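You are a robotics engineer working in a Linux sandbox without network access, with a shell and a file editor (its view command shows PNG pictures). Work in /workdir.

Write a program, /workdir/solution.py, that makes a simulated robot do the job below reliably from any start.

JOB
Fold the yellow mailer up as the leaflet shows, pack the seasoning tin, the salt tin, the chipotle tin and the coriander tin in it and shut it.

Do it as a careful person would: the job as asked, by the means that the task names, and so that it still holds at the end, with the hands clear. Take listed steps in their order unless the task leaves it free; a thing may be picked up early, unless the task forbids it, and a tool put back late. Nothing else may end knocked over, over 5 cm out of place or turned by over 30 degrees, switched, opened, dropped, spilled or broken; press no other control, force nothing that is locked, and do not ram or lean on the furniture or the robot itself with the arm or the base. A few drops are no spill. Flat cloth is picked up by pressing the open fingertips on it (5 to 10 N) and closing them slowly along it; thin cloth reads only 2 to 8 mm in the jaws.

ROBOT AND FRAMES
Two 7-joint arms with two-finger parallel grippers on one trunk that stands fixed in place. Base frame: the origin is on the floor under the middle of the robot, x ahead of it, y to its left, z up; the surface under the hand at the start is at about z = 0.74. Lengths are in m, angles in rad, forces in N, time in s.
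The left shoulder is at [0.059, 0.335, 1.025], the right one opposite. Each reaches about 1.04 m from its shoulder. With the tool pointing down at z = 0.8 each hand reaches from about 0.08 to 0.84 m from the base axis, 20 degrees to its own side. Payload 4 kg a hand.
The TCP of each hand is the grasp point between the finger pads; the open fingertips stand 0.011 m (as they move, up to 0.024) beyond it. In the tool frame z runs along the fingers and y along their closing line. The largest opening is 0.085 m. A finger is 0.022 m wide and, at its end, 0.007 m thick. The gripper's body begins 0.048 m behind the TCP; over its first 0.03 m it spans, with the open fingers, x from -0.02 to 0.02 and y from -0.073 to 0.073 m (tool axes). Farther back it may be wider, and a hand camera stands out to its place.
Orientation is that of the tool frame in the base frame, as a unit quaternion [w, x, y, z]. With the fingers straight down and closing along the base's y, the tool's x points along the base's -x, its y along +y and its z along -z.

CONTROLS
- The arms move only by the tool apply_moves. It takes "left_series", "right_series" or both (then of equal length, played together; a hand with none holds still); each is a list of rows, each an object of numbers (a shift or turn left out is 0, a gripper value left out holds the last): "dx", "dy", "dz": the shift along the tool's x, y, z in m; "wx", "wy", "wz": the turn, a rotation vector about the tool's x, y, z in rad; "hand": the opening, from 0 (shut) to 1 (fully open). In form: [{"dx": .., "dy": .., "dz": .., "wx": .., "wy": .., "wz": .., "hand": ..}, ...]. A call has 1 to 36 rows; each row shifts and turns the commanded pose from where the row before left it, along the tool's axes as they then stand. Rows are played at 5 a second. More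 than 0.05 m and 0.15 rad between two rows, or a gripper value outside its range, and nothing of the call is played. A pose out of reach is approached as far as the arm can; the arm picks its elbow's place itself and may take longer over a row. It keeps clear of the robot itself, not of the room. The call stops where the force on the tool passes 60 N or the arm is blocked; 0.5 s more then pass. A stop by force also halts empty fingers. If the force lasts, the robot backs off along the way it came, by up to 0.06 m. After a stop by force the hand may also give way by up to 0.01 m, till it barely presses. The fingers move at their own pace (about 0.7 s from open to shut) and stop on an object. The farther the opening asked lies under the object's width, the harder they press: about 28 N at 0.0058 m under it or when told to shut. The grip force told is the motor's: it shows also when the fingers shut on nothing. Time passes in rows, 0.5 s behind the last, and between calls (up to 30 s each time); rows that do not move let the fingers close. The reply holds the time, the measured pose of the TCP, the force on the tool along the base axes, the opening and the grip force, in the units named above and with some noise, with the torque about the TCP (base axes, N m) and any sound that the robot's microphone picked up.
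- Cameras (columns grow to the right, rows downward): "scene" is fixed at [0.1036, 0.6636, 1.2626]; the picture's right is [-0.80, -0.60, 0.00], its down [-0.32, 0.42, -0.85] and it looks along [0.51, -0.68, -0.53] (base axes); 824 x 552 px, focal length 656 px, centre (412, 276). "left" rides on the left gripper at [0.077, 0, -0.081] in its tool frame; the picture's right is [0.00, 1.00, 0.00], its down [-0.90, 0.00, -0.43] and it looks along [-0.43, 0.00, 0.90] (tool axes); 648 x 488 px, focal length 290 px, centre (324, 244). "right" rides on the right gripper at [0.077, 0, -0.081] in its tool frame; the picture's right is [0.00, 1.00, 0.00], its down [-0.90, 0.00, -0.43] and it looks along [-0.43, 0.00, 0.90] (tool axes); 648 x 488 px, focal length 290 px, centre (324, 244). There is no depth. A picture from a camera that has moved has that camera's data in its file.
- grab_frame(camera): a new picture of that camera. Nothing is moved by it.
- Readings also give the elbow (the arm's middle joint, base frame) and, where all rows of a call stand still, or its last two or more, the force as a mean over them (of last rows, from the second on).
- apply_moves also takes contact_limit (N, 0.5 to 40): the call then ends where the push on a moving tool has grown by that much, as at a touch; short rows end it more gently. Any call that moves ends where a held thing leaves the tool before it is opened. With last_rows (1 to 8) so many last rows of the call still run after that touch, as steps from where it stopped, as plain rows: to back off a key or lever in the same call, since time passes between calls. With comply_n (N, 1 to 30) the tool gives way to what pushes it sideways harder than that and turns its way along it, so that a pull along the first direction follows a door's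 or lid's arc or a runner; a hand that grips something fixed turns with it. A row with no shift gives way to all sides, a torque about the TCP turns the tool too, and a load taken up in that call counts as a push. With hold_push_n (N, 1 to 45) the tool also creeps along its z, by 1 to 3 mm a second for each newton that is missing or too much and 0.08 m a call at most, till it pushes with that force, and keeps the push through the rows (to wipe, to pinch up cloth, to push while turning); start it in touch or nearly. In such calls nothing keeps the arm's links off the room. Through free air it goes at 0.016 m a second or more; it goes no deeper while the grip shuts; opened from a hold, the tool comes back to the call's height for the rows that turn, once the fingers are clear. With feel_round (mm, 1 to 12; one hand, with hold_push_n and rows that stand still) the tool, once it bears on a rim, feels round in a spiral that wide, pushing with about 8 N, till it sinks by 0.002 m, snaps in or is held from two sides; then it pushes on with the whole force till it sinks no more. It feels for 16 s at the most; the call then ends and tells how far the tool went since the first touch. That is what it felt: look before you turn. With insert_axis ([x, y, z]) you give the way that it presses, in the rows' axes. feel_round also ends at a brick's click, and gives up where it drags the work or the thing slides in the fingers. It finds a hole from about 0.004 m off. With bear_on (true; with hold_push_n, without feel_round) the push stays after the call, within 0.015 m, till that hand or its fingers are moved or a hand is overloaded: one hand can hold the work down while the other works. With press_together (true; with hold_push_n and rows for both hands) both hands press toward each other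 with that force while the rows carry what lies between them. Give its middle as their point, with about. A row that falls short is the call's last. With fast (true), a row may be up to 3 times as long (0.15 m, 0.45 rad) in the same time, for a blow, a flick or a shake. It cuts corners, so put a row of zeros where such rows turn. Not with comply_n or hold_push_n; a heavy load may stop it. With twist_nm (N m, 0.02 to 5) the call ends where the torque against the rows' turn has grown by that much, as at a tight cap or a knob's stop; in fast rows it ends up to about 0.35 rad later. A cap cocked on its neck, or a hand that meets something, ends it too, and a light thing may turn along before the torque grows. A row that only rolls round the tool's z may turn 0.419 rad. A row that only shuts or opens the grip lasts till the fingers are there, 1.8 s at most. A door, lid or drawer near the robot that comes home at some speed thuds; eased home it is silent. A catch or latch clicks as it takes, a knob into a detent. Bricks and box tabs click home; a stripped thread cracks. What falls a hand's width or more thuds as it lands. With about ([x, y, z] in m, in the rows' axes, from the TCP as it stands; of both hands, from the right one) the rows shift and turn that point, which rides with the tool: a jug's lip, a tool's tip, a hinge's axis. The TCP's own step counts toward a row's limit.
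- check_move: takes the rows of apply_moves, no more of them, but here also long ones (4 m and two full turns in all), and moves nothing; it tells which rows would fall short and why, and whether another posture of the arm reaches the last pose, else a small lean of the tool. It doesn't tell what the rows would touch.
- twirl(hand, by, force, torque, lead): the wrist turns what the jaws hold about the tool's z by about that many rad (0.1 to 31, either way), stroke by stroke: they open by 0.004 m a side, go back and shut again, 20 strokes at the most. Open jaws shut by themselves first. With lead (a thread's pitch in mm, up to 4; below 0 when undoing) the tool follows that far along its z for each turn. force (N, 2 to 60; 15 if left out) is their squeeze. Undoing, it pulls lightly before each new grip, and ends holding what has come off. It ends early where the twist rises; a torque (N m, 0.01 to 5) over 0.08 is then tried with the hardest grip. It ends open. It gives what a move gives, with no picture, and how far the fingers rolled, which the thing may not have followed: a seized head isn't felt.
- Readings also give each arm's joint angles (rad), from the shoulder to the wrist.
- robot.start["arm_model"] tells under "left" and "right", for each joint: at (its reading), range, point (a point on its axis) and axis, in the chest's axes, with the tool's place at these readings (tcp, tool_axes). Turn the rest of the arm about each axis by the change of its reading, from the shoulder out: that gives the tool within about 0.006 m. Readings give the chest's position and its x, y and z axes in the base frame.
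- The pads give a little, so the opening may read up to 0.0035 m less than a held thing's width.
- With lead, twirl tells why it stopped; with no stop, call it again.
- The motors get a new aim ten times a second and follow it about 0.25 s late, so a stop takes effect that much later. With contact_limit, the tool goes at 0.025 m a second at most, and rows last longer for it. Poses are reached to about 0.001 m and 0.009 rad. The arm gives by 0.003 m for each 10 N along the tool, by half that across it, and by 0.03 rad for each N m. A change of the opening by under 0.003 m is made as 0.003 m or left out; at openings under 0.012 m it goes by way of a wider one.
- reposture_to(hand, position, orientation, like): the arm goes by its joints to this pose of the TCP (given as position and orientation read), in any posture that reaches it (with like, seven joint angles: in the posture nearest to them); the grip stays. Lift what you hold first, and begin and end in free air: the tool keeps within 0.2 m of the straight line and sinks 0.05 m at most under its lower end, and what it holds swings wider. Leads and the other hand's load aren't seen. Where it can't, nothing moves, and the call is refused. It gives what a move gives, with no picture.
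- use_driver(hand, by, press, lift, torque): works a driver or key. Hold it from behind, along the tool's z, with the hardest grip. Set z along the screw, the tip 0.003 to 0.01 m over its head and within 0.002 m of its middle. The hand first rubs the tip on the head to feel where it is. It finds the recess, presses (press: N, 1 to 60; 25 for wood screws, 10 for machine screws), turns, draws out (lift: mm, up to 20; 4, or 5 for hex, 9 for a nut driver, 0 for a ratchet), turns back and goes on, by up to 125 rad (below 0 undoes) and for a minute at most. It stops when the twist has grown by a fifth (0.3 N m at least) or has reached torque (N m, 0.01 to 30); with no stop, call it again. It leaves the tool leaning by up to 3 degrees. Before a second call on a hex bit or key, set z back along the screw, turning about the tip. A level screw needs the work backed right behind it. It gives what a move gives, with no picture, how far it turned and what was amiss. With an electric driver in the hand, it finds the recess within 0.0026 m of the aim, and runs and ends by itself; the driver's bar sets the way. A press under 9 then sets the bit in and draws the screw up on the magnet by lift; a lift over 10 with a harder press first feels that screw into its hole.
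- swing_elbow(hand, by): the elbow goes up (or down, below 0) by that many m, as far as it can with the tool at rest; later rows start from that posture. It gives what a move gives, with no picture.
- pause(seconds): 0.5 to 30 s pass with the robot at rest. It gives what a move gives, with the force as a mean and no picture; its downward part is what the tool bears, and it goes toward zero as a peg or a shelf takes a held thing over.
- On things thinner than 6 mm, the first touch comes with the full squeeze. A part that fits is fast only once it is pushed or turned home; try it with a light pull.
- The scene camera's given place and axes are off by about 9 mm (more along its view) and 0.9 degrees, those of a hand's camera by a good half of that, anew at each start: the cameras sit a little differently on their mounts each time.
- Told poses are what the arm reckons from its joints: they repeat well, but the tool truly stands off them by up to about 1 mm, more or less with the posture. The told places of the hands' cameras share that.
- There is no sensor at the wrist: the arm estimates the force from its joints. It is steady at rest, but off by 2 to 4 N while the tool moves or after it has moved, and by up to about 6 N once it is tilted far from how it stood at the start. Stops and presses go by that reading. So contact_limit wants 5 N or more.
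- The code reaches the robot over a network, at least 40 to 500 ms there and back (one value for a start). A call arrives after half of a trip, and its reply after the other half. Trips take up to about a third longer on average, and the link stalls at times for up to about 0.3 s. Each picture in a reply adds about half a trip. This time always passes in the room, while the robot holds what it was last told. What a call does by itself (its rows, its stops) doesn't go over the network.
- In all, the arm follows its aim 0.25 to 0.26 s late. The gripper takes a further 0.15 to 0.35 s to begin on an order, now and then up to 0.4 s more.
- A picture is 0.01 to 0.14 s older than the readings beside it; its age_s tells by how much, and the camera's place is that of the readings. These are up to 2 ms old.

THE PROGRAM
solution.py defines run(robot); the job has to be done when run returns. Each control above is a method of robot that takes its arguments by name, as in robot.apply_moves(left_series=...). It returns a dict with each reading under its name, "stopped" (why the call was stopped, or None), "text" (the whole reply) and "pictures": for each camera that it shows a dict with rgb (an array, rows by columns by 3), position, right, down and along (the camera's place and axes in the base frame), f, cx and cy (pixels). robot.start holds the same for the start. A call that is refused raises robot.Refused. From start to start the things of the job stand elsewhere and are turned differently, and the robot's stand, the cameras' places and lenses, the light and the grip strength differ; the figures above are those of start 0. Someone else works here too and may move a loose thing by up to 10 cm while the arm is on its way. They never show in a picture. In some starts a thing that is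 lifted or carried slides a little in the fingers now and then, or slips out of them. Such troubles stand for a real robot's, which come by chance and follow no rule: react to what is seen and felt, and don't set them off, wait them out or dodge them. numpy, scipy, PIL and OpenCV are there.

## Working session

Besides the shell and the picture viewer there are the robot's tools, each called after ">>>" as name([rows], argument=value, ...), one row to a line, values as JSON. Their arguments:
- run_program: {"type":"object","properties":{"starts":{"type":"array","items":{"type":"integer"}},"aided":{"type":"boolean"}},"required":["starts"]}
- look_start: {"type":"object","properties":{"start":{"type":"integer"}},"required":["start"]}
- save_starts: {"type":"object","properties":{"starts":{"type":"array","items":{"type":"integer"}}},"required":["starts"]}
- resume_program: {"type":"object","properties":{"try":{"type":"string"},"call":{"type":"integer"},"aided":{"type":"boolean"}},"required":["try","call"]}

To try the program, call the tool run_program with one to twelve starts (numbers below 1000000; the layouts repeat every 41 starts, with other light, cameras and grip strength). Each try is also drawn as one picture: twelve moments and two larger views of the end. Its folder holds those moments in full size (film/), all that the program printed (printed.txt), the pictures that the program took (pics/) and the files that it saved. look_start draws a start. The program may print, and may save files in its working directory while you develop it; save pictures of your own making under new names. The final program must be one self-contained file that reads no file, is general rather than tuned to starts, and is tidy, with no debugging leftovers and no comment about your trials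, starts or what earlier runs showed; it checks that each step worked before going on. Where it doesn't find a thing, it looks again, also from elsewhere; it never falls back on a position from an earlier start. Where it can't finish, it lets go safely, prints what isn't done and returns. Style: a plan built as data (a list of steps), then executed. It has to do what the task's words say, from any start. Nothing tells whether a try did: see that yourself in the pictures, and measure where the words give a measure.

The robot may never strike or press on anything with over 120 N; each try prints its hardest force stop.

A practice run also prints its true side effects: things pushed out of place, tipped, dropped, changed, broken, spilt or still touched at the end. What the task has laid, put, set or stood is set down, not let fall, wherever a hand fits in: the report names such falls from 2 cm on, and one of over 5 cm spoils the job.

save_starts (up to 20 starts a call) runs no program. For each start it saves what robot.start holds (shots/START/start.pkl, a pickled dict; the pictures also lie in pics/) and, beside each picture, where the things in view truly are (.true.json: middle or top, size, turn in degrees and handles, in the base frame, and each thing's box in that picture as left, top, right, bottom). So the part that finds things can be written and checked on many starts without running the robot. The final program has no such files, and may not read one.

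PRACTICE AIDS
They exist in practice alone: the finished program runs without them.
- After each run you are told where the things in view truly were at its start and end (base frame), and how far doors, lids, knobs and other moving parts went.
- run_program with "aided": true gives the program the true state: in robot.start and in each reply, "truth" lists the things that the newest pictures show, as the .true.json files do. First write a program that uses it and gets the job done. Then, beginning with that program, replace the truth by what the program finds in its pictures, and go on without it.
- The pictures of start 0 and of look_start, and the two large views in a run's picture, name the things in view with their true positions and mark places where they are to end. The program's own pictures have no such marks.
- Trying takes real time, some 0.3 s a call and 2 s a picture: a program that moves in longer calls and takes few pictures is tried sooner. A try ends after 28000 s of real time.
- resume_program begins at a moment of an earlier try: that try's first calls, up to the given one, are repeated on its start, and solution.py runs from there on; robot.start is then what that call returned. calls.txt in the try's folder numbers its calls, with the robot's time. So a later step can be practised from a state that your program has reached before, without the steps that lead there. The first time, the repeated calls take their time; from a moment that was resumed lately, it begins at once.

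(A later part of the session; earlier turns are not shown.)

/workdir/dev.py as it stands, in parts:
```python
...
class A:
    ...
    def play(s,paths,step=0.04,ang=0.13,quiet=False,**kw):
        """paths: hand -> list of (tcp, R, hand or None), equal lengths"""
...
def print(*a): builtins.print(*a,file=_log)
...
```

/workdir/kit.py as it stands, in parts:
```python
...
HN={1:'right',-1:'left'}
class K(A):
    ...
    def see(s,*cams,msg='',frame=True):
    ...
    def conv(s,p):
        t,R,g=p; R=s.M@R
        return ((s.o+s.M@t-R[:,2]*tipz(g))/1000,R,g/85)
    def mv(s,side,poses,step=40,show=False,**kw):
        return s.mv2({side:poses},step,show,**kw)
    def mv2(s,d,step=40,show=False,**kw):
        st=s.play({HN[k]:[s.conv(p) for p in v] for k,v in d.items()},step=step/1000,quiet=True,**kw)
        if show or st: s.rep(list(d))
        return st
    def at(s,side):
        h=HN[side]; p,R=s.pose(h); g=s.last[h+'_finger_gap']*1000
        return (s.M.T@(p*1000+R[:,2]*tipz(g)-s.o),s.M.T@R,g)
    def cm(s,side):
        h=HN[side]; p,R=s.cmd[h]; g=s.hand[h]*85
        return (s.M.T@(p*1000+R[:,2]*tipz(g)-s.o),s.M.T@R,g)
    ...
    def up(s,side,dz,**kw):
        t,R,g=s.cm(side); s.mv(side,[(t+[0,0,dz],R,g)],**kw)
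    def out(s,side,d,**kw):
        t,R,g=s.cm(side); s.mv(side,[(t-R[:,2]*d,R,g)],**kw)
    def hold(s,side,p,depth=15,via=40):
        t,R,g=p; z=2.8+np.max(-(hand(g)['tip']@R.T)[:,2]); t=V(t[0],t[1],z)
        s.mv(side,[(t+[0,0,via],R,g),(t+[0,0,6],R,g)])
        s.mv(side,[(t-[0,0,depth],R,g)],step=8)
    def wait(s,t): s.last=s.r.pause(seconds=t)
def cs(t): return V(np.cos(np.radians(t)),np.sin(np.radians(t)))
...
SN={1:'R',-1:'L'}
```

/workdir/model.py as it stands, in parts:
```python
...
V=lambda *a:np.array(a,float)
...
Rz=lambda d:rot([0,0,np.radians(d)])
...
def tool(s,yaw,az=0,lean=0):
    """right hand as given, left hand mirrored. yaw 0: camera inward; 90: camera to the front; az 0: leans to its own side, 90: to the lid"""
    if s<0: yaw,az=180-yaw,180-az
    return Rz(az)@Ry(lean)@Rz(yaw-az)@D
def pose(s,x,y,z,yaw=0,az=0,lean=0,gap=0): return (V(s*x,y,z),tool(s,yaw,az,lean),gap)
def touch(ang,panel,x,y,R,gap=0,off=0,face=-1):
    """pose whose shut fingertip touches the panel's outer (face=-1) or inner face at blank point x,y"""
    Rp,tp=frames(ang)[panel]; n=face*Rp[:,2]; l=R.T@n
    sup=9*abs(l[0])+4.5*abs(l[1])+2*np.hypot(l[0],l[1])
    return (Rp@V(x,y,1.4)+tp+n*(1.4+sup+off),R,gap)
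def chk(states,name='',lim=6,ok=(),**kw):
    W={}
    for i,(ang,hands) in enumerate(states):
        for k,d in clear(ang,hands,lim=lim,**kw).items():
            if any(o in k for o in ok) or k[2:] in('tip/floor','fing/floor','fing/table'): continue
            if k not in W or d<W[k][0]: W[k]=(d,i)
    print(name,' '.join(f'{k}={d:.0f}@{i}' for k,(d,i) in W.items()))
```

>>> resume_program(try="runs/025_start0", call=58, aided=true)

```text
start 0: the program ran to its end; ended at 163 s after 31 calls; force stops 0; side effects: gift is still touched; picture: runs/026_start0/film.png
truly, at the start (base frame, m): yellow mailer middle [0.487, 0.023, 0.741], turned -69.0 degrees; seasoning tin middle [0.431, 0.333, 0.749], turned -157.0 degrees; yellow mailer inside top [0.491, 0.025, 0.743], turned -69.0 degrees; salt tin middle [0.565, 0.308, 0.749], turned 136.0 degrees; chipotle tin middle [0.502, -0.334, 0.749], turned -171.0 degrees; coriander tin middle [0.654, -0.383, 0.749], turned -150.0 degrees; yellow mailer right inner wall middle [0.552, -0.146, 0.741], turned to -0.0 degrees (shut 90.0, open 0.0); yellow mailer right wall top middle [0.54, -0.117, 0.741], turned to -0.0 degrees (shut 90.0, open 0.0); yellow mailer right front ear middle [0.451, -0.105, 0.741], turned to -0.0 degrees (shut 90.0, open 0.0); yellow mailer right outer wall middle [0.529, -0.086, 0.741], turned to -0.0 degrees (shut 90.0, open 0.0); yellow mailer right back ear middle [0.599, -0.049, 0.741], turned to 0.0 degrees (shut 90.0, open 0.0); yellow mailer left back ear middle [0.523, 0.152, 0.741], turned to 0.0 degrees (shut 90.0, open 0.0); yellow mailer left wall top middle [0.434, 0.163, 0.741], turned to -0.0 degrees (shut 90.0, open 0.0); yellow mailer left outer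 wall middle [0.445, 0.133, 0.741], turned to -0.0 degrees (shut 90.0, open 0.0); yellow mailer left inner wall middle [0.423, 0.193, 0.741], turned to -0.0 degrees (shut 90.0, open 0.0); yellow mailer left lid wing middle [0.601, 0.172, 0.741], turned to 0.0 degrees (shut 90.0, open 0.0)
truly, at the end (base frame, m): yellow mailer middle [0.484, 0.031, 0.741], turned -67.0 degrees; seasoning tin middle [0.431, 0.333, 0.749], turned -157.0 degrees; yellow mailer inside top [0.488, 0.033, 0.743], turned -67.0 degrees; salt tin middle [0.565, 0.307, 0.749], turned 136.0 degrees; coriander tin middle [0.654, -0.383, 0.749], turned -150.0 degrees; yellow mailer back wall middle [0.538, 0.054, 0.77], turned to 75.4 degrees (shut 90.0, open 0.0); yellow mailer front wall middle [0.41, 0.0, 0.742], turned to 0.4 degrees (shut 90.0, open 0.0); yellow mailer left back ear middle [0.496, 0.153, 0.768], turned to -0.0 degrees (shut 90.0, open 0.0); yellow mailer right front ear middle [0.453, -0.099, 0.742], turned to 1.1 degrees (shut 90.0, open 0.0); yellow mailer left outer wall middle [0.438, 0.139, 0.742], turned to 0.1 degrees (shut 90.0, open 0.0); yellow mailer lid middle [0.556, 0.062, 0.846], turned to 1.0 degrees (shut 90.0, open 0.0); yellow mailer left lid wing middle [0.517, 0.152, 0.847], turned to 1.4 degrees (shut 90.0, open 0.0); yellow mailer left front ear middle [0.369, 0.099, 0.742], turned to -0.0 degrees (shut 90.0, open 0.0); yellow mailer right back ear middle [0.58, -0.045, 0.768], turned to 0.1 degrees (shut 90.0, open 0.0); yellow mailer left wall top middle [0.425, 0.169, 0.742], turned to -0.0 degrees (shut 90.0, open 0.0); yellow mailer right outer wall middle [0.53, -0.077, 0.742], turned to 0.0 degrees (shut 90.0, open 0.0)
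truly, parts that move: yellow mailer right inner wall turns from 90 (shut) to 0 (open) degrees: -0 at the start, -0 to 0.3 on the way, 0.3 at the end; yellow mailer right wall top turns from 90 (shut) to 0 (open) degrees: -0 at the start, -0.3 to -0 on the way, -0.3 at the end; yellow mailer right front ear turns from 90 (shut) to 0 (open) degrees: -0 at the start, -0 to 1.1 on the way, 1.1 at the end; yellow mailer right outer wall turns from 90 (shut) to 0 (open) degrees: -0 at the start, -0 to -0 on the way, 0 at the end; yellow mailer right back ear turns from 90 (shut) to 0 (open) degrees: 0 at the start, 0 to 0.1 on the way, 0.1 at the end; yellow mailer left back ear turns from 90 (shut) to 0 (open) degrees: 0 at the start, 0 to 0 on the way, -0 at the end; yellow mailer left wall top turns from 90 (shut) to 0 (open) degrees: -0 at the start, -0 to -0 on the way, -0 at the end; yellow mailer left outer wall turns from 90 (shut) to 0 (open) degrees: -0 at the start, -0 to 0.1 on the way, 0.1 at the end
```

```bash
cd /workdir && ./L | cut -c1-250
```

```text
/workdir/runs/026_start0
  [] [0.48, 0.031, 0.741] -68.0  back=76
t=129  r (25.3,-122.7,0.1) e(0.0,0.0,1.5) F(1.9,0.5,5.2) g0.0 | l (-7.2,19.8,3.7) e(0.0,0.0,0.0) F(-1.9,-5.0,24.2) g0.0 
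t=132  r (23.9,-114.8,-0.0) e(-1.1,-4.7,2.0) F(2.1,-8.4,7.4) g0.0 | l (-7.1,19.8,3.8) e(0.1,-0.0,0.1) F(-2.0,-4.8,23.8) g0.0 
t=133  r (24.4,-114.0,-0.0) e(-0.7,-3.9,-0.7) F(1.2,-4.9,0.9) g0.0 | l (-7.0,20.4,3.8) e(0.2,0.5,0.1) F(-2.0,-3.8,23.6) g0.0 
  [] [0.481, 0.031, 0.741] -68.0  back=76
t=134  r (24.4,-113.8,1.2) e(-0.7,-3.9,-2.3) F(1.6,-5.1,-0.8) g0.0 | l (-7.0,20.3,3.5) e(0.1,0.4,-0.2) F(-2.1,-3.9,23.1) g0.0 
  [] [0.481, 0.031, 0.741] -68.0  back=76 front=2
t=136  r (24.8,-113.6,3.8) e(-0.3,-4.1,-2.4) F(0.8,-5.2,-1.5) g0.0 | l (-6.9,20.3,3.5) e(0.3,0.4,-0.2) F(-2.0,-3.7,23.1) g0.0 
  [] [0.481, 0.031, 0.741] -68.0  back=76 front=4
t=138  r (24.7,-113.1,6.6) e(-0.4,-4.0,-2.2) F(0.7,-4.6,-2.5) g0.0 | l (-6.8,20.5,3.5) e(0.4,0.6,-0.2) F(-1.7,-3.6,22.7) g0.0 
  [] [0.481, 0.031, 0.741] -67.0  back=76 front=7
t=143  r (24.2,-113.4,-0.1) e(-0.8,-5.2,1.9) F(2.0,-9.4,7.6) g0.0 | l (-6.7,20.6,3.5) e(0.5,0.7,-0.2) F(-1.4,-3.3,22.7) g0.0 
t=144  r (24.2,-113.3,-0.1) e(-0.8,-5.2,-0.7) F(1.0,-7.6,3.5) g0.0 | l (-6.7,20.6,3.5) e(0.5,0.7,-0.2) F(-1.5,-3.2,22.7) g0.0 
  [] [0.482, 0.031, 0.741] -67.0  back=76
t=146  r (24.8,-112.5,1.4) e(-0.2,-4.6,-1.9) F(0.9,-5.5,-0.6) g0.0 | l (-6.5,21.2,3.7) e(0.6,1.3,0.0) F(-1.6,-2.5,22.8) g0.0 
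  [] [0.482, 0.031, 0.741] -67.0  back=76
t=147  r (24.9,-112.3,3.8) e(-0.2,-4.7,-2.0) F(2.1,-6.1,-0.8) g0.0 | l (-6.5,21.3,3.7) e(0.7,1.4,0.0) F(-1.5,-2.4,22.5) g0.0 
  [] [0.482, 0.031, 0.741] -67.0  back=76 front=4
t=149  r (25.0,-112.0,6.0) e(-0.1,-4.8,-2.4) F(1.9,-5.9,-1.7) g0.0 | l (-6.5,21.3,3.7) e(0.7,1.4,0.0) F(-1.7,-2.3,22.9) g0.0 
  [] [0.482, 0.031, 0.741] -67.0  back=76 front=6
t=154  r (24.5,-112.2,0.0) e(-0.5,-6.0,2.0) F(1.7,-11.9,8.6) g0.0 | l (-6.4,21.4,3.7) e(0.8,1.4,0.0) F(-1.4,-2.0,22.1) g0.0 
t=155  r (24.6,-112.1,0.0) e(-0.5,-5.9,-0.5) F(0.8,-10.1,4.4) g0.0 | l (-6.4,21.4,3.7) e(0.8,1.4,0.0) F(-1.5,-2.0,22.4) g0.0 
  [] [0.484, 0.031, 0.741] -67.0  back=75
t=157  r (24.9,-110.7,1.1) e(-0.1,-4.7,-1.9) F(1.3,-8.0,-0.2) g0.0 | l (-6.3,22.3,3.7) e(0.8,2.4,0.0) F(-1.7,-1.1,20.9) g0.0 
  [] [0.484, 0.031, 0.741] -67.0  back=75
t=158  r (24.9,-110.5,3.1) e(-0.2,-4.9,-2.4) F(1.1,-7.5,-0.8) g0.0 | l (-6.3,22.3,3.7) e(0.8,2.4,0.0) F(-1.7,-1.1,21.1) g0.0 
  [] [0.484, 0.031, 0.741] -67.0  back=75 front=3
t=160  r (25.3,-110.4,5.3) e(0.2,-5.2,-2.7) F(0.9,-7.7,-1.4) g0.0 | l (-6.2,22.4,3.7) e(1.0,2.4,0.0) F(-1.5,-0.9,21.0) g0.0 
  [] [0.484, 0.031, 0.741] -67.0  back=75 front=6
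```

```bash
cd /workdir
cat > st1.py <<'EOF'
from kit import *
def drag(k,cx,cy,yaw,r=100):
    for it in range(4):
        k.see(msg='drag')
        cur=k.T['mailer']['yaw']; d=(yaw-cur+180)%360-180; goal=V(cx,cy,740)
        if abs(d)<3 and np.linalg.norm(goal-k.o)<8: return
        d=np.clip(d,-60,60); o=k.o.copy()
        k.M=Rz(-90); k.o=o
        P=lambda s,u,z:((lambda q:(q,tool(s,90,0,18),0))(k.M.T@(goal-o)*u+Rz(d*(u-.5))@V(s*r,0,z)))
        k.mv2({s:[P(s,0,70),P(s,0,12)] for s in (1,-1)})
        k.mv2({s:[P(s,0,-5)] for s in (1,-1)},8)
        k.mv2({s:[P(s,u,-5) for u in np.linspace(0,1,7)[1:]] for s in (1,-1)},12,True)
        k.mv2({s:[P(s,1,12),P(s,1,90)] for s in (1,-1)},20)
def squeeze(k,s,E,L,amount):
    """E(t,L): pose at angle t, radius L. returns the radius to command"""
    k.mv(s,[E(0,L+7,40),E(0,L+7,8)]); k.mv(s,[E(0,L+7)],10)
    k.mv(s,[E(0,L-4)],3,True)
    e=E(0,L)[0]; u=E(0,L+1)[0]-e
    return L+(k.at(s)[0]-e)@u-amount
def back(k):
    k.mv2({1:[pose(1,25,-125,80,0,90,5)],-1:[pose(-1,-15,82,90,0,0,35)]}); k.hold(-1,pose(-1,-15,82,0,0,0,35))
    def E(t,L,dz=-2):
        c=V(51.4,dz)+L*cs(t)*[-1,1]-V(6.5,0); return pose(1,25,c[0],c[1],0,90,5)
    L=squeeze(k,1,E,161,3)
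    k.mv(1,[E(t,L) for t in (0,1.5,3,5,8,12,18,25,32,40,50)],7,True)
    k.wait(3); k.see('left',msg='M',frame=False)
    k.mv(1,[E(50,185),E(30,200)],15)
    k.mv(1,[pose(1,60,-150,150,0,0,20),pose(1,60,-30,150,100,0,30),pose(1,60,-30,60,100,0,30)])
    k.mv2({1:[pose(1,60,-30,12,100,0,30)],-1:[pose(-1,60,70,110,0,0,35)]},8)
    k.hold(1,pose(1,60,-30,0,100,0,30),via=6)
    k.see('right',msg='floor down')
    R=tool(-1,90,8,52)
    rod=lambda t,x=98,y=190,off=8:touch({'back':t},'wingL',-x,y,R,off=off)
    p=pose(-1,150,185,14,90,8,52)
    k.mv(-1,[(p[0]+[0,0,110],R,0),p])
    k.mv(-1,[pose(-1,92,188,14,90,8,52)],10)
    k.mv(-1,[rod(t) for t in (20,30,45,60,75,90,102)],10,True)
    k.wait(3)
    k.mv(-1,[rod(t) for t in (80,60,42)],20)
    k.up(1,50); k.mv(1,[pose(1,165,0,60,0,0,25,60)]); k.hold(1,pose(1,168,0,0,0,0,25,60))
    k.see('right',msg='rod set')
    R2=tool(-1,90,25,52)
    k.mv(-1,[rod(t) for t in (55,70,85,98)],12)
    k.mv(-1,[touch({'back':t},'back',-x,y,R2,off=o) for t,x,y,o in ((101,85,170,4),(104,75,140,1),(108,62,112,0),(114,55,97,0),(122,55,97,0),(130,55,97,0),(139,55,97,0))],8,True)
    k.wait(7); k.see('right',msg='over')
    k.mv(-1,[touch({'back':t},'back',-55,97,R2) for t in (120,100,85,72)],12)
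    k.out(-1,110)
    k.up(1,50)
    k.see('right',msg='back set')
def front(k):
    k.mv(1,[pose(1,150,-60,140,0,0,10),pose(1,120,-110,140,-90,0,0),pose(1,60,-125,100,-180,90,5)])
    k.mv(-1,[pose(-1,200,80,150,90,0,45),pose(-1,190,-10,150,90,0,35),pose(-1,8,10,100,90,-5,30)])
    k.hold(-1,pose(-1,0,20,0,90,-8,30),24)
    def E(t,L,dz=-2):
        c=V(-51.4,dz)+L*cs(t)*[-1,1]-V(6.5,0)
        return pose(1,25,c[0],c[1],-180,90,5)
    L=squeeze(k,1,E,58,7)
    t,R,g=k.cm(-1)
    k.mv2({1:[E(0,L)],-1:[(t+[0,-3,0],R,g)]},3,True)
    k.mv(1,[E(t,L) for t in (5,10,15,20,26,33,41,50,58)],8,True)
    k.wait(2); k.see('left',msg='lifted')
    k.mv(1,[E(55,72),E(30,90)],20)
    P=lambda t,lean,r=45:touch({'front':t},'front',25,-51.4-r,tool(1,-180,-90,lean))
    k.mv(1,[P(25,30,85),P(10,30,75)],20)
    k.mv(1,[P(11,30)]+[P(t,l) for t,l in ((25,30),(40,30),(55,30),(70,30),(85,30),(100,28),(112,26),(125,24),(139,22))],8,True)
    k.wait(7); k.see('left',msg='over')
    k.mv(1,[P(t,l) for t,l in ((120,25),(100,28),(85,30),(70,30))],12)
    k.out(1,50)
    k.see('left',msg='front set')
    k.mv(1,[pose(1,120,-120,110,-180,0,10),pose(1,150,-110,110,-90,0,10),pose(1,150,-110,110,0,0,10),pose(1,150,-110,110,90,0,20)])
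def ears(k,s,top=132):
    n=SN[s]; a={'front':k.ang['front'],'back':k.ang['back']}
    F=lambda t:touch(dict(a,**{'fear'+n:t}),'fear'+n,s*117,-80,tool(s,90,-10,25))
    p=F(-20); k.mv(s,[(p[0]+[0,0,70],p[1],0),p])
    k.mv(s,[F(t) for t in np.linspace(0,top,10)],8,True)
    k.wait(6); k.see(HN[-s],msg='fear over')
    k.mv(s,[F(t) for t in np.linspace(top,55,6)],12)
    def B(t):
        d=np.interp(t,[0,60,135],[10,0,-25])
        return touch(dict(a,**{'bear'+n:t}),'bear'+n,s*117,82,tool(s,90+d,d,55))
    p=B(-25)
    k.mv(s,[pose(s,160,-30,60,90,0,40),pose(s,165,50,35,100,10,55),pose(s,160,90,30,100,10,55),p])
    k.mv(s,[B(t) for t in np.linspace(0,top,10)],8,True)
    k.wait(6); k.see(HN[-s],msg='bear over')
    k.mv(s,[B(t) for t in np.linspace(top,55,6)],12)
    k.out(s,50)
    k.see(HN[-s],'scene',msg='bear set')
def swap(k,s):
    """hand s becomes the holder"""
    k.up(-s,100)
    k.mv2({s:[pose(s,150,-10,110,90,0,30)],-s:[pose(-s,150,-10,110,90,0,25)]})
    k.mv(s,[pose(s,20,-5,100,90,0,25)]); k.hold(s,pose(s,20,-5,0,90,0,25),20)
EOF
cat > solution.py <<'EOF'
import sys; sys.path.insert(0,'/workdir')
from st1 import *
def run(robot):
    k=K(robot)
    drag(k,455,0,-90)
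    back(k); front(k)
    ears(k,1); swap(k,1); ears(k,-1)
EOF
```

```text
(no output)
```

>>> run_program(starts=[0], aided=true)

```text
start 0: the program crashed; ended at 146 s after 62 calls; force stops 0; side effects: gift is still touched; picture: runs/027_start0/film.png
truly, at the start (base frame, m): yellow mailer middle [0.487, 0.023, 0.741], turned -69.0 degrees; seasoning tin middle [0.431, 0.333, 0.749], turned -157.0 degrees; yellow mailer inside top [0.491, 0.025, 0.743], turned -69.0 degrees; salt tin middle [0.565, 0.308, 0.749], turned 136.0 degrees; chipotle tin middle [0.502, -0.334, 0.749], turned -171.0 degrees; coriander tin middle [0.654, -0.383, 0.749], turned -150.0 degrees; yellow mailer right inner wall middle [0.552, -0.146, 0.741], turned to -0.0 degrees (shut 90.0, open 0.0); yellow mailer right wall top middle [0.54, -0.117, 0.741], turned to -0.0 degrees (shut 90.0, open 0.0); yellow mailer right front ear middle [0.451, -0.105, 0.741], turned to -0.0 degrees (shut 90.0, open 0.0); yellow mailer right outer wall middle [0.529, -0.086, 0.741], turned to -0.0 degrees (shut 90.0, open 0.0); yellow mailer right back ear middle [0.599, -0.049, 0.741], turned to 0.0 degrees (shut 90.0, open 0.0); yellow mailer left back ear middle [0.523, 0.152, 0.741], turned to 0.0 degrees (shut 90.0, open 0.0); yellow mailer left wall top middle [0.434, 0.163, 0.741], turned to -0.0 degrees (shut 90.0, open 0.0); yellow mailer left outer wall middle [0.445, 0.133, 0.741], turned to -0.0 degrees (shut 90.0, open 0.0); yellow mailer left inner wall middle [0.423, 0.193, 0.741], turned to -0.0 degrees (shut 90.0, open 0.0); yellow mailer left lid wing middle [0.601, 0.172, 0.741], turned to 0.0 degrees (shut 90.0, open 0.0)
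truly, at the end (base frame, m): yellow mailer middle [0.457, 0.009, 0.741], turned -87.0 degrees; seasoning tin middle [0.431, 0.333, 0.749], turned -157.0 degrees; yellow mailer inside top [0.461, 0.009, 0.743], turned -87.0 degrees; salt tin middle [0.565, 0.308, 0.749], turned 136.0 degrees; chipotle tin middle [0.502, -0.334, 0.749], turned -171.0 degrees; coriander tin middle [0.654, -0.383, 0.749], turned -150.0 degrees; yellow mailer back wall middle [0.515, 0.011, 0.77], turned to 77.7 degrees (shut 90.0, open 0.0); yellow mailer front wall middle [0.38, 0.005, 0.753], turned to 23.7 degrees (shut 90.0, open 0.0); yellow mailer lid middle [0.531, 0.012, 0.847], turned to 0.9 degrees (shut 90.0, open 0.0); yellow mailer left back ear middle [0.51, 0.119, 0.768], turned to -1.3 degrees (shut 90.0, open 0.0); yellow mailer left outer wall middle [0.452, 0.126, 0.742], turned to 0.1 degrees (shut 90.0, open 0.0); yellow mailer right front ear middle [0.386, -0.102, 0.753], turned to 0.9 degrees (shut 90.0, open 0.0); yellow mailer right back ear middle [0.52, -0.096, 0.768], turned to -1.3 degrees (shut 90.0, open 0.0); yellow mailer left lid wing middle [0.526, 0.11, 0.848], turned to 1.4 degrees (shut 90.0, open 0.0); yellow mailer left front ear middle [0.376, 0.112, 0.753], turned to 0.0 degrees (shut 90.0, open 0.0); yellow mailer right outer wall middle [0.463, -0.109, 0.742], turned to 0.1 degrees (shut 90.0, open 0.0)
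truly, parts that move: yellow mailer right inner wall turns from 90 (shut) to 0 (open) degrees: -0 at the start, -0 to 0.4 on the way, 0.4 at the end; yellow mailer right wall top turns from 90 (shut) to 0 (open) degrees: -0 at the start, -0.4 to 0.1 on the way, -0.4 at the end; yellow mailer right front ear turns from 90 (shut) to 0 (open) degrees: -0 at the start, -0 to 0.9 on the way, 0.9 at the end; yellow mailer right outer wall turns from 90 (shut) to 0 (open) degrees: -0 at the start, -0 to 2.7 on the way, 0.1 at the end; yellow mailer right back ear turns from 90 (shut) to 0 (open) degrees: 0 at the start, -2.3 to 0.1 on the way, -1.3 at the end; yellow mailer left back ear turns from 90 (shut) to 0 (open) degrees: 0 at the start, -2.3 to 0 on the way, -1.3 at the end; yellow mailer left wall top turns from 90 (shut) to 0 (open) degrees: -0 at the start, -0 to 0.1 on the way, 0.1 at the end; yellow mailer left outer wall turns from 90 (shut) to 0 (open) degrees: -0 at the start, -0 to 2.7 on the way, 0.1 at the end
Traceback (most recent call last):
  File "solution.py", line 6, in run
    back(k); front(k)
             ~~~~~^^^
  File "/workdir/st1.py", line 64, in front
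    k.mv(1,[P(25,30,85),P(10,30,75)],20)
    ~~~~^^^^^^^^^^^^^^^^^^^^^^^^^^^^^^^^
  File "/workdir/kit.py", line 24, in mv
    return s.mv2({side:poses},step,show,**kw)
           ~~~~~^^^^^^^^^^^^^^^^^^^^^^^^^^^^^
  File "/workdir/kit.py", line 26, in mv2
    st=s.play({HN[k]:[s.conv(p) for p in v] for k,v in d.items()},step=step/1000,quiet=True,**kw)
  File "/workdir/dev.py", line 53, in play
    if 'out of reach' in s.last['text']: raise RuntimeError('reach')
                                         ^^^^^^^^^^^^^^^^^^^^^^^^^^^
RuntimeError: reach
```

```bash
cd /workdir && ./L | cut -c1-250
```

```text
/workdir/runs/027_start0
  [drag] [0.487, 0.023, 0.741] -69.0  
t=8  r (119.5,-42.6,3.0) e(-1.7,7.0,8.0) F(-1.0,7.3,14.3) g0.0 | l (-78.3,-11.5,2.8) e(-2.9,2.2,7.9) F(-5.1,-0.7,18.3) g0.0 
  [drag] [0.465, 0.003, 0.742] -84.0  
t=16  r (101.8,-5.9,3.0) e(-0.9,8.7,8.0) F(0.9,8.4,12.7) g0.0 | l (-98.4,-3.9,2.6) e(-1.6,0.9,7.6) F(-0.0,-2.3,20.6) g0.0 
  [drag] [0.46, 0.001, 0.742] -87.0  
t=23  r (100.6,2.4,2.9) e(-0.2,9.4,7.9) F(0.9,8.1,15.2) g0.0 | l (-100.3,-1.6,2.5) e(-1.4,0.7,7.5) F(-2.9,-5.4,20.7) g0.0 
  [drag] [0.458, 0.001, 0.742] -88.0  
t=37  r (24.4,-114.9,0.1) e(-0.6,-2.7,2.1) F(-0.2,-3.7,7.6) g0.0 
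t=43  r (26.0,-60.2,118.4) e(0.9,-4.0,0.2) F(0.9,-5.8,4.3) g0.0 
  [M] [0.475, 0.0, 0.778] -88.0 45 back=45 front=7 outerL=2 outerR=2
  [floor down] [0.456, 0.009, 0.741] -88.0  back=16 outerL=2
t=75  l (-98.6,42.5,140.8) e(-0.6,-0.5,-0.5) F(2.7,4.7,0.6) g0.0 
  [rod set] [0.456, 0.01, 0.742] -88.0  back=16 outerL=2
t=100  l (-54.9,25.1,38.2) e(0.1,2.1,0.1) F(1.1,7.3,4.1) g0.0 
  [over] [0.455, 0.01, 0.742] -88.0  back=136 bearL=-2 bearR=-2
t=114  r (170.0,1.1,41.6) e(0.0,0.0,0.0) F(1.3,-0.5,-1.7) g58.9 ['stopped in row 2 (right hand): the held thing left the tool; the commanded pose is now the measured one']
  [back set] [0.455, 0.01, 0.742] -88.0  back=136
t=134  r (24.3,-114.9,-0.0) e(-0.7,-2.9,2.0) F(-0.9,-4.9,5.4) g0.0 
t=135  r (24.3,-114.3,0.0) e(-0.7,-6.1,2.0) F(-0.2,-10.5,7.2) g0.0 | l (-0.7,19.1,3.6) e(-1.0,2.0,20.6) F(-8.3,-3.8,44.8) g0.0 
t=138  r (25.8,-92.7,42.0) e(0.7,-7.9,1.6) F(2.6,-12.6,7.5) g0.0 
  [lifted] [0.457, 0.009, 0.741] -87.0  back=78 front=48
    st=s.play({HN[k]:[s.conv(p) for p in v] for k,v in d.items()},step=step/1000,quiet=True,**kw)
  File "/workdir/dev.py", line 53, in play
    if 'out of reach' in s.last['text']: raise RuntimeError('reach')
                                         ^^^^^^^^^^^^^^^^^^^^^^^^^^^
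RuntimeError: reach
```

```bash
cd /workdir && sed -i "s/        if 'out of reach' in s.last\['text'\]: raise RuntimeError('reach')/        if 'out of reach' in s.last['text']: print([l for l in s.last['text'].split('\\\\n') if 'reach' in l]); raise SystemExit/" dev.py && grep -n "SystemExit" dev.py; cut -c1-60 runs/027_start0/calls.txt | tail -6 | tr '\n' ';'; cat L; python - <<'EOF'
import pickle
s=pickle.load(open('shots/0/start.pkl','rb'))
import numpy as np
np.set_printoptions(precision=3,suppress=True)
m=s['arm_model']['right']
print(type(m), m.keys() if isinstance(m,dict) else len(m))
print(m)
EOF
```

```text
53:        if 'out of reach' in s.last['text']: print([l for l in s.last['text'].split('\n') if 'reach' in l]); raise SystemExit
57 135.4 s apply_moves;58 138.2 s apply_moves;59 141.1 s pause;60 141.6 s grab_frame;61 143.5 s apply_moves;62 145.5 s apply_moves;#!/bin/bash
d=$(ls -d /workdir/runs/* | tail -1); echo $d; cat $d/log.txt | cut -c1-${1:-260}; tail -5 $d/printed.txt | cut -c1-300
<class 'dict'> dict_keys(['at', 'range', 'point', 'axis', 'slides', 'tcp', 'tool_axes'])
{'at': [-0.24051, 0.57212, -0.87441, 1.48946, 0.44698, 1.28875, 2.46144], 'range': [[-3.05433, 3.05433], [-2.19911, 2.19911], [-3.05433, 3.05433], [0.03491, 2.53073], [-3.05433, 3.05433], [-2.04204, 2.04204], [-3.05433, 3.05433]], 'point': [[0.06, -0.33, -0.1284], [0.0587, -0.3352, 0.0], [0.1678, -0.3685, 0.1769], [0.2754, -0.3907, 0.3564], [0.4281, -0.2599, 0.3012], [0.5071, -0.1957, 0.2718], [0.5071, -0.1955, 0.1043]], 'axis': [[0.0, 0.0, 1.0], [0.2382, 0.9712, 0.0], [-0.5258, 0.129, -0.8408], [-0.4737, 0.7766, 0.4153], [-0.747, -0.6041, 0.2777], [-0.6288, 0.7776, 0.0001], [-0.0004, -0.0005, 1.0]], 'slides': [False, False, False, False, False, False, False], 'tcp': [0.5071, -0.1955,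 -0.0377], 'tool_axes': [[-1.0, 0.0002, -0.0004], [0.0002, 1.0, 0.0005], [0.0004, 0.0005, -1.0]]}
```

View /workdir/runs/027_start0/film.png

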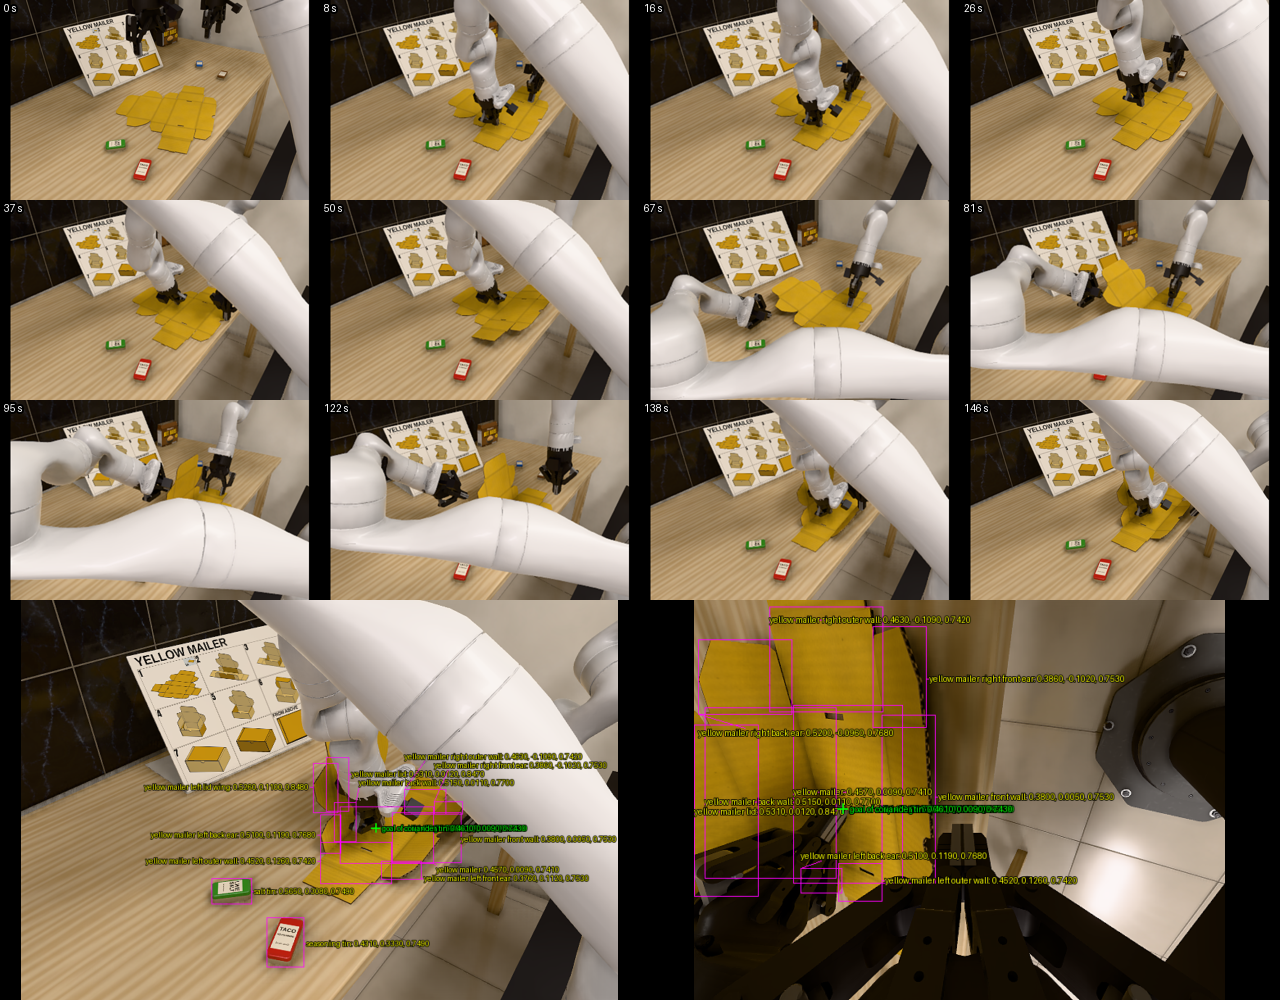

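```bash
cd /workdir && cat > t1.py <<'EOF'
from model import *
A0={'back':77}
for hy,hx,hl in ((90,0,30),(120,0,30),(135,0,30),(120,-10,35)):
    H=pose(-1,-hx,18,6,hy,-8,hl)
    S=[(A0,{1:pose(1,42,-116,0,0,90,5),-1:H}),(dict(A0,front=50),{1:pose(1,42,-90,45,0,90,5),-1:H})]
    for t,lean in ((15,30),(40,30),(70,30),(100,28),(125,28),(139,28)):
        a=dict(A0,front=t)
        S.append((a,{1:touch(a,'front',42,-97,tool(1,0,-80,lean)),-1:H}))
    chk(S,f'{hy} {hx} {hl}',ok=('R.tip/front','R.fing/front'),lim=10,cx=455)
EOF
python t1.py
python - <<'EOF'
import re
s=open('/workdir/kit.py').read()
s=s.replace("""        st=s.play({HN[k]:[s.conv(p) for p in v] for k,v in d.items()},step=step/1000,quiet=True,**kw)
""","""        st=s.play({HN[k]:[s.conv(p) for p in v] for k,v in d.items()},step=step/1000,quiet=True,**kw)
        if st and 'held thing' in st and not kw:
            print('  (held thing stop)'); st=s.play({HN[k]:[s.conv(v[-1])] for k,v in d.items()},step=step/1000,quiet=True)
        for k in d:
            q=np.array(s.last[HN[k]+'_joint angles'])
            if (np.abs(q)>[2.85,2.05,2.85,2.4,2.85,1.92,2.85]).any(): print('  joints',HN[k],q,np.round(s.at(k)[0]))
""")
open('/workdir/kit.py','w').write(s)
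EOF
```

```text
90 0 30 L.box/lid=5@0 L.box/wingL=9@0 R.cam/L.cam=0@0 L.link/front=6@7 L.palm/front=9@7 R.cam/L.body=20@7
120 0 30 L.link/back=7@0 L.link/lid=7@0 L.link/bearL=10@0 L.link/wingL=7@0 L.palm/back=6@0 L.palm/lid=5@0 L.palm/bearL=10@0 L.palm/wingL=4@0 L.box/lid=6@0 R.cam/L.cam=11@1 L.cam/front=7@5 L.cam/fearL=4@5 L.link/front=6@7 L.fing/front=7@7 R.cam/L.body=20@7
135 0 30 L.link/back=4@0 L.link/lid=0@0 L.link/wingL=4@0 L.palm/back=8@0 L.palm/lid=0@0 L.palm/wingL=2@0 R.cam/L.cam=21@1 L.cam/front=7@5 L.cam/fearL=0@5 L.link/front=1@6 L.fing/front=6@7 R.cam/L.body=20@7
120 -10 35 L.link/back=8@0 L.link/bearL=6@0 L.palm/back=9@0 L.palm/bearL=3@0 L.palm/wingL=8@0 L.box/lid=6@0 L.cam/front=8@4 L.cam/fearL=0@4 L.link/front=4@7 L.fing/front=6@7
```

```bash
cd /workdir && python - <<'EOF'
s=open('st1.py').read()
s=s.replace("""    k.mv(1,[E(55,72),E(30,90)],20)
    P=lambda t,lean,r=45:touch({'front':t},'front',25,-51.4-r,tool(1,-180,-90,lean))
    k.mv(1,[P(25,30,85),P(10,30,75)],20)
""","""    k.mv(1,[E(55,72),E(30,90)],20)
    front2(k)
def front2(k):
    P=lambda t,lean,r=45:touch({'front':t},'front',35,-51.4-r,tool(1,-90,-85,lean))
    k.mv(1,[P(25,0,85),P(10,30,75)],20)
""")
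s=s.replace("pose(1,120,-120,110,-180,0,10),pose(1,150,-110,110,-90,0,10)","pose(1,150,-110,110,-90,0,10)")
open('st1.py','w').write(s)
EOF
cat > solution.py <<'EOF'
import sys; sys.path.insert(0,'/workdir')
from st1 import *
def run(robot):
    k=K(robot); k.see('left','scene')
    k.cmd['left']=(k.cmd['left'][0]-k.M@V(-1,2,20.6)/1000,k.cmd['left'][1])
    front2(k)
    ears(k,1); swap(k,1); ears(k,-1)
EOF
```

```text
(no output)
```

>>> resume_program(try="runs/027_start0", call=61, aided=true)

```text
start 0: the program ran to its end; ended at 260 s after 41 calls; force stops 0; side effects: gift is still touched; picture: runs/028_start0/film.png
truly, at the start (base frame, m): yellow mailer middle [0.487, 0.023, 0.741], turned -69.0 degrees; seasoning tin middle [0.431, 0.333, 0.749], turned -157.0 degrees; yellow mailer inside top [0.491, 0.025, 0.743], turned -69.0 degrees; salt tin middle [0.565, 0.308, 0.749], turned 136.0 degrees; chipotle tin middle [0.502, -0.334, 0.749], turned -171.0 degrees; coriander tin middle [0.654, -0.383, 0.749], turned -150.0 degrees; yellow mailer right inner wall middle [0.552, -0.146, 0.741], turned to -0.0 degrees (shut 90.0, open 0.0); yellow mailer right wall top middle [0.54, -0.117, 0.741], turned to -0.0 degrees (shut 90.0, open 0.0); yellow mailer right front ear middle [0.451, -0.105, 0.741], turned to -0.0 degrees (shut 90.0, open 0.0); yellow mailer right outer wall middle [0.529, -0.086, 0.741], turned to -0.0 degrees (shut 90.0, open 0.0); yellow mailer right back ear middle [0.599, -0.049, 0.741], turned to 0.0 degrees (shut 90.0, open 0.0); yellow mailer left back ear middle [0.523, 0.152, 0.741], turned to 0.0 degrees (shut 90.0, open 0.0); yellow mailer left wall top middle [0.434, 0.163, 0.741], turned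 to -0.0 degrees (shut 90.0, open 0.0); yellow mailer left outer wall middle [0.445, 0.133, 0.741], turned to -0.0 degrees (shut 90.0, open 0.0); yellow mailer left inner wall middle [0.423, 0.193, 0.741], turned to -0.0 degrees (shut 90.0, open 0.0); yellow mailer left lid wing middle [0.601, 0.172, 0.741], turned to 0.0 degrees (shut 90.0, open 0.0)
truly, at the end (base frame, m): yellow mailer middle [0.456, 0.01, 0.741], turned -87.0 degrees; seasoning tin middle [0.431, 0.333, 0.749], turned -157.0 degrees; yellow mailer inside top [0.46, 0.01, 0.743], turned -87.0 degrees; salt tin middle [0.565, 0.308, 0.749], turned 136.0 degrees; chipotle tin middle [0.502, -0.334, 0.749], turned -171.0 degrees; coriander tin middle [0.654, -0.383, 0.749], turned -150.0 degrees; yellow mailer front wall middle [0.395, 0.007, 0.769], turned to 70.8 degrees (shut 90.0, open 0.0); yellow mailer back wall middle [0.516, 0.013, 0.769], turned to 71.5 degrees (shut 90.0, open 0.0); yellow mailer right front ear middle [0.42, -0.083, 0.775], turned to 74.3 degrees (shut 90.0, open 0.0); yellow mailer right back ear middle [0.5, -0.08, 0.774], turned to 71.9 degrees (shut 90.0, open 0.0); yellow mailer right outer wall middle [0.461, -0.108, 0.742], turned to 0.0 degrees (shut 90.0, open 0.0); yellow mailer left lid wing middle [0.536, 0.112, 0.844], turned to 1.4 degrees (shut 90.0, open 0.0); yellow mailer left inner wall middle [0.447, 0.191, 0.742], turned to -0.0 degrees (shut 90.0, open 0.0); yellow mailer left wall top middle [0.448, 0.159, 0.742], turned to 0.1 degrees (shut 90.0, open 0.0); yellow mailer left back ear middle [0.491, 0.103, 0.775], turned to 73.3 degrees (shut 90.0, open 0.0); yellow mailer left outer wall middle [0.45, 0.127, 0.742], turned to 0.0 degrees (shut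 90.0, open 0.0)
truly, parts that move: yellow mailer right inner wall turns from 90 (shut) to 0 (open) degrees: -0 at the start, -0 to 0.4 on the way, 0.4 at the end; yellow mailer right wall top turns from 90 (shut) to 0 (open) degrees: -0 at the start, -0.4 to 0.1 on the way, -0.4 at the end; yellow mailer right front ear turns from 90 (shut) to 0 (open) degrees: -0 at the start, -4.7 to 128.7 on the way, 74.3 at the end; yellow mailer right outer wall turns from 90 (shut) to 0 (open) degrees: -0 at the start, -0 to 2.7 on the way, 0 at the end; yellow mailer right back ear turns from 90 (shut) to 0 (open) degrees: 0 at the start, -2.3 to 124.3 on the way, 71.9 at the end; yellow mailer left back ear turns from 90 (shut) to 0 (open) degrees: 0 at the start, -2.3 to 126.2 on the way, 73.3 at the end; yellow mailer left wall top turns from 90 (shut) to 0 (open) degrees: -0 at the start, -0 to 0.1 on the way, 0.1 at the end; yellow mailer left outer wall turns from 90 (shut) to 0 (open) degrees: -0 at the start, -0 to 2.7 on the way, 0 at the end
```

```bash
cd /workdir && ./L | cut -c1-250
```

```text
/workdir/runs/028_start0
  [] [0.457, 0.009, 0.741] -87.0  back=78 front=24
t=155  r (34.8,-21.4,36.7) e(-0.1,-0.7,1.9) F(1.1,-5.7,1.8) g0.0 
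  [over] [0.458, 0.008, 0.741] -87.0  back=78 fearL=-5 fearR=-5 front=137
  [front set] [0.458, 0.008, 0.741] -87.0  back=78 front=81
t=182  r (73.0,-23.9,34.9) e(0.4,0.3,0.2) F(2.4,-0.4,-0.4) g0.0 
  [fear over] [0.458, 0.008, 0.741] -87.0  back=78 fearR=128 front=79
  joints right [-0.637  1.672 -1.466  1.431  0.737  1.033  2.882] [109.  82.  26.]
t=199  r (69.9,29.4,37.4) e(1.3,-0.8,-0.0) F(3.4,-1.4,-2.2) g0.0 
  [bear over] [0.458, 0.008, 0.741] -87.0  back=72 bearR=124 fearR=75 front=76
  [bear set] [0.458, 0.008, 0.741] -87.0  back=72 bearR=72 fearR=75 front=76
t=230  l (-72.0,-29.1,38.6) e(0.8,-1.8,2.1) F(-1.8,0.9,1.1) g0.0 
  [fear over] [0.455, 0.009, 0.741] -87.0  back=72 bearR=72 fearL=133 fearR=74 front=76
t=247  l (-68.7,31.8,40.3) e(-0.2,-2.1,1.5) F(0.1,0.5,1.4) g0.0 
  [bear over] [0.456, 0.01, 0.741] -87.0  back=73 bearL=126 bearR=72 fearL=78 fearR=74 front=71
  [bear set] [0.456, 0.01, 0.741] -87.0  back=72 bearL=73 bearR=72 fearL=78 fearR=74 front=71
```

```bash
cd /workdir
cat >> st1.py <<'EOF'
def side_up(k,s):
    n=SN[s]
    k.hold(-s,pose(-s,35,-5,0,180 if 0 else 90,0,20),20)
    def E(t,L,dz=-2):
        c=V(88.3,dz)+L*cs(t)+V(6.5,0); return pose(s,c[0],-24,c[1],90,180,5)
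    k.mv(s,[E(0,128,110)])
    L=squeeze(k,s,E,121.2,2.7)
    k.mv(s,[E(t,L) for t in (0,2,4,7,10)],6,True); k.see(HN[-s],msg='lift10')
    k.mv(s,[E(t,L-(t-10)*.03) for t in (14,20,28,36,44)],7,True); k.see(HN[-s],msg='lift44')
    k.mv(s,[E(44,140),E(25,160)],20)
    k.see(HN[-s],msg='lift set')
    P=lambda a,lean,x=196:touch(a,'inner'+n,s*x,-10,tool(s,90,0,lean))
    O=lambda t:{'outer'+n:t}
    k.mv(s,[P(O(20),35,240),P(O(5),35,230)],20)
    k.mv(s,[P(O(t),35,200) for t in (6,15,30,45,60,75,90)],12,True); k.see(HN[-s],msg='up')
    for t in (20,45,70,100):
        k.mv(s,[P({'outer'+n:96,'top'+n:t},30,200)],8); k.see(HN[-s],msg=f'knee{t}')
    k.see('scene',HN[s])
EOF
cat > solution.py <<'EOF'
import sys; sys.path.insert(0,'/workdir')
from st1 import *
def run(robot):
    k=K(robot); k.see('right','scene')
    k.free(1,100)
    k.mv2({1:[pose(1,150,-10,130,90,0,20)],-1:[pose(-1,150,-10,130,90,0,25)]})
    k.mv(-1,[pose(-1,35,-5,120,90,0,20)])
    side_up(k,1)
EOF
tail -1 runs/028_start0/calls.txt
```

```text
102 259.8 s grab_frame
```

>>> resume_program(try="runs/028_start0", call=102, aided=true)

```text
start 0: the program ran to its end; ended at 310 s after 31 calls; force stops 0; side effects: gift is still touched; picture: runs/029_start0/film.png
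truly, at the start (base frame, m): yellow mailer middle [0.487, 0.023, 0.741], turned -69.0 degrees; seasoning tin middle [0.431, 0.333, 0.749], turned -157.0 degrees; yellow mailer inside top [0.491, 0.025, 0.743], turned -69.0 degrees; salt tin middle [0.565, 0.308, 0.749], turned 136.0 degrees; chipotle tin middle [0.502, -0.334, 0.749], turned -171.0 degrees; coriander tin middle [0.654, -0.383, 0.749], turned -150.0 degrees; yellow mailer right inner wall middle [0.552, -0.146, 0.741], turned to -0.0 degrees (shut 90.0, open 0.0); yellow mailer right wall top middle [0.54, -0.117, 0.741], turned to -0.0 degrees (shut 90.0, open 0.0); yellow mailer right front ear middle [0.451, -0.105, 0.741], turned to -0.0 degrees (shut 90.0, open 0.0); yellow mailer right outer wall middle [0.529, -0.086, 0.741], turned to -0.0 degrees (shut 90.0, open 0.0); yellow mailer right back ear middle [0.599, -0.049, 0.741], turned to 0.0 degrees (shut 90.0, open 0.0); yellow mailer left back ear middle [0.523, 0.152, 0.741], turned to 0.0 degrees (shut 90.0, open 0.0); yellow mailer left wall top middle [0.434, 0.163, 0.741], turned to -0.0 degrees (shut 90.0, open 0.0); yellow mailer left outer wall middle [0.445, 0.133, 0.741], turned to -0.0 degrees (shut 90.0, open 0.0); yellow mailer left inner wall middle [0.423, 0.193, 0.741], turned to -0.0 degrees (shut 90.0, open 0.0); yellow mailer left lid wing middle [0.601, 0.172, 0.741], turned to 0.0 degrees (shut 90.0, open 0.0)
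truly, at the end (base frame, m): yellow mailer middle [0.456, 0.008, 0.741], turned -87.0 degrees; seasoning tin middle [0.431, 0.333, 0.749], turned -157.0 degrees; yellow mailer inside top [0.46, 0.009, 0.743], turned -87.0 degrees; salt tin middle [0.565, 0.308, 0.749], turned 136.0 degrees; yellow mailer left front ear middle [0.412, 0.096, 0.775], turned to 77.7 degrees (shut 90.0, open 0.0); yellow mailer left back ear middle [0.492, 0.101, 0.775], turned to 73.3 degrees (shut 90.0, open 0.0); yellow mailer right front ear middle [0.42, -0.084, 0.775], turned to 74.3 degrees (shut 90.0, open 0.0); yellow mailer front wall middle [0.395, 0.006, 0.769], turned to 70.8 degrees (shut 90.0, open 0.0); yellow mailer left outer wall middle [0.451, 0.126, 0.742], turned to 0.0 degrees (shut 90.0, open 0.0); yellow mailer back wall middle [0.517, 0.011, 0.769], turned to 71.5 degrees (shut 90.0, open 0.0); yellow mailer right back ear middle [0.5, -0.082, 0.774], turned to 71.9 degrees (shut 90.0, open 0.0); yellow mailer right outer wall middle [0.461, -0.109, 0.742], turned to 0.0 degrees (shut 90.0, open 0.0); yellow mailer left wall top middle [0.449, 0.158, 0.742], turned to 0.1 degrees (shut 90.0, open 0.0); yellow mailer lid middle [0.541, 0.012, 0.844], turned to 0.5 degrees (shut 90.0, open 0.0); yellow mailer right lid wing middle [0.546, -0.086, 0.844], turned to 0.1 degrees (shut 90.0, open 0.0); yellow mailer right wall top middle [0.463, -0.141, 0.742], turned to 0.2 degrees (shut 90.0, open 0.0)
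truly, parts that move: yellow mailer right inner wall turns from 90 (shut) to 0 (open) degrees: -0 at the start, -0 to 3.9 on the way, 0.4 at the end; yellow mailer right wall top turns from 90 (shut) to 0 (open) degrees: -0 at the start, -0.4 to 4.2 on the way, 0.2 at the end; yellow mailer right front ear turns from 90 (shut) to 0 (open) degrees: -0 at the start, -4.7 to 128.7 on the way, 74.3 at the end; yellow mailer right outer wall turns from 90 (shut) to 0 (open) degrees: -0 at the start, -0 to 4.3 on the way, 0 at the end; yellow mailer right back ear turns from 90 (shut) to 0 (open) degrees: 0 at the start, -1.3 to 124.3 on the way, 71.9 at the end; yellow mailer left back ear turns from 90 (shut) to 0 (open) degrees: 0 at the start, -1.3 to 126.2 on the way, 73.3 at the end; yellow mailer left wall top turns from 90 (shut) to 0 (open) degrees: -0 at the start, -0 to 0.1 on the way, 0.1 at the end; yellow mailer left outer wall turns from 90 (shut) to 0 (open) degrees: -0 at the start, -0 to 0.1 on the way, 0 at the end
```

```bash
cd /workdir && ./L | cut -c1-250
```

```text
/workdir/runs/029_start0
  [] [0.456, 0.01, 0.741] -87.0  back=72 bearL=73 bearR=72 fearR=74 front=71
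t=280  r (216.3,-23.2,-0.0) e(4.1,0.8,2.0) F(6.2,-0.0,7.2) g0.0 
t=282  r (214.4,-23.8,17.2) e(2.4,0.2,-1.5) F(3.4,1.3,-0.7) g0.0 
  [lift10] [0.455, 0.009, 0.741] -87.0  back=72 bearL=73 bearR=72 fearL=78 fearR=74 front=71 innerR=4 outerR=4 topR=4
t=287  r (179.9,-24.2,79.7) e(0.2,-0.2,-0.2) F(0.1,-0.4,-0.2) g0.0 
  [lift44] [0.456, 0.009, 0.741] -87.0  back=72 bearL=73 bearR=72 fearL=78 fearR=74 front=71
  [lift set] [0.456, 0.009, 0.741] -87.0  back=72 bearL=73 bearR=72 fearL=78 fearR=74 front=71
t=298  r (95.0,-10.9,112.3) e(-0.1,-0.9,-0.7) F(1.4,-0.8,-0.7) g0.0 
  [up] [0.456, 0.009, 0.741] -87.0  back=72 bearL=73 bearR=72 fearL=78 fearR=74 front=71
  [knee20] [0.456, 0.009, 0.741] -87.0  back=72 bearL=73 bearR=72 fearL=78 fearR=74 front=71
  [knee45] [0.456, 0.009, 0.741] -87.0  back=72 bearL=73 bearR=72 fearL=78 fearR=74 front=71
  [knee70] [0.456, 0.008, 0.741] -87.0  back=72 bearL=73 bearR=72 fearL=78 fearR=74 front=71
  [knee100] [0.456, 0.008, 0.741] -87.0  back=72 bearL=73 bearR=72 fearL=78 fearR=74 front=71
  [] [0.456, 0.008, 0.741] -87.0  back=72 bearL=73 bearR=72 fearL=78 fearR=74 front=71
```

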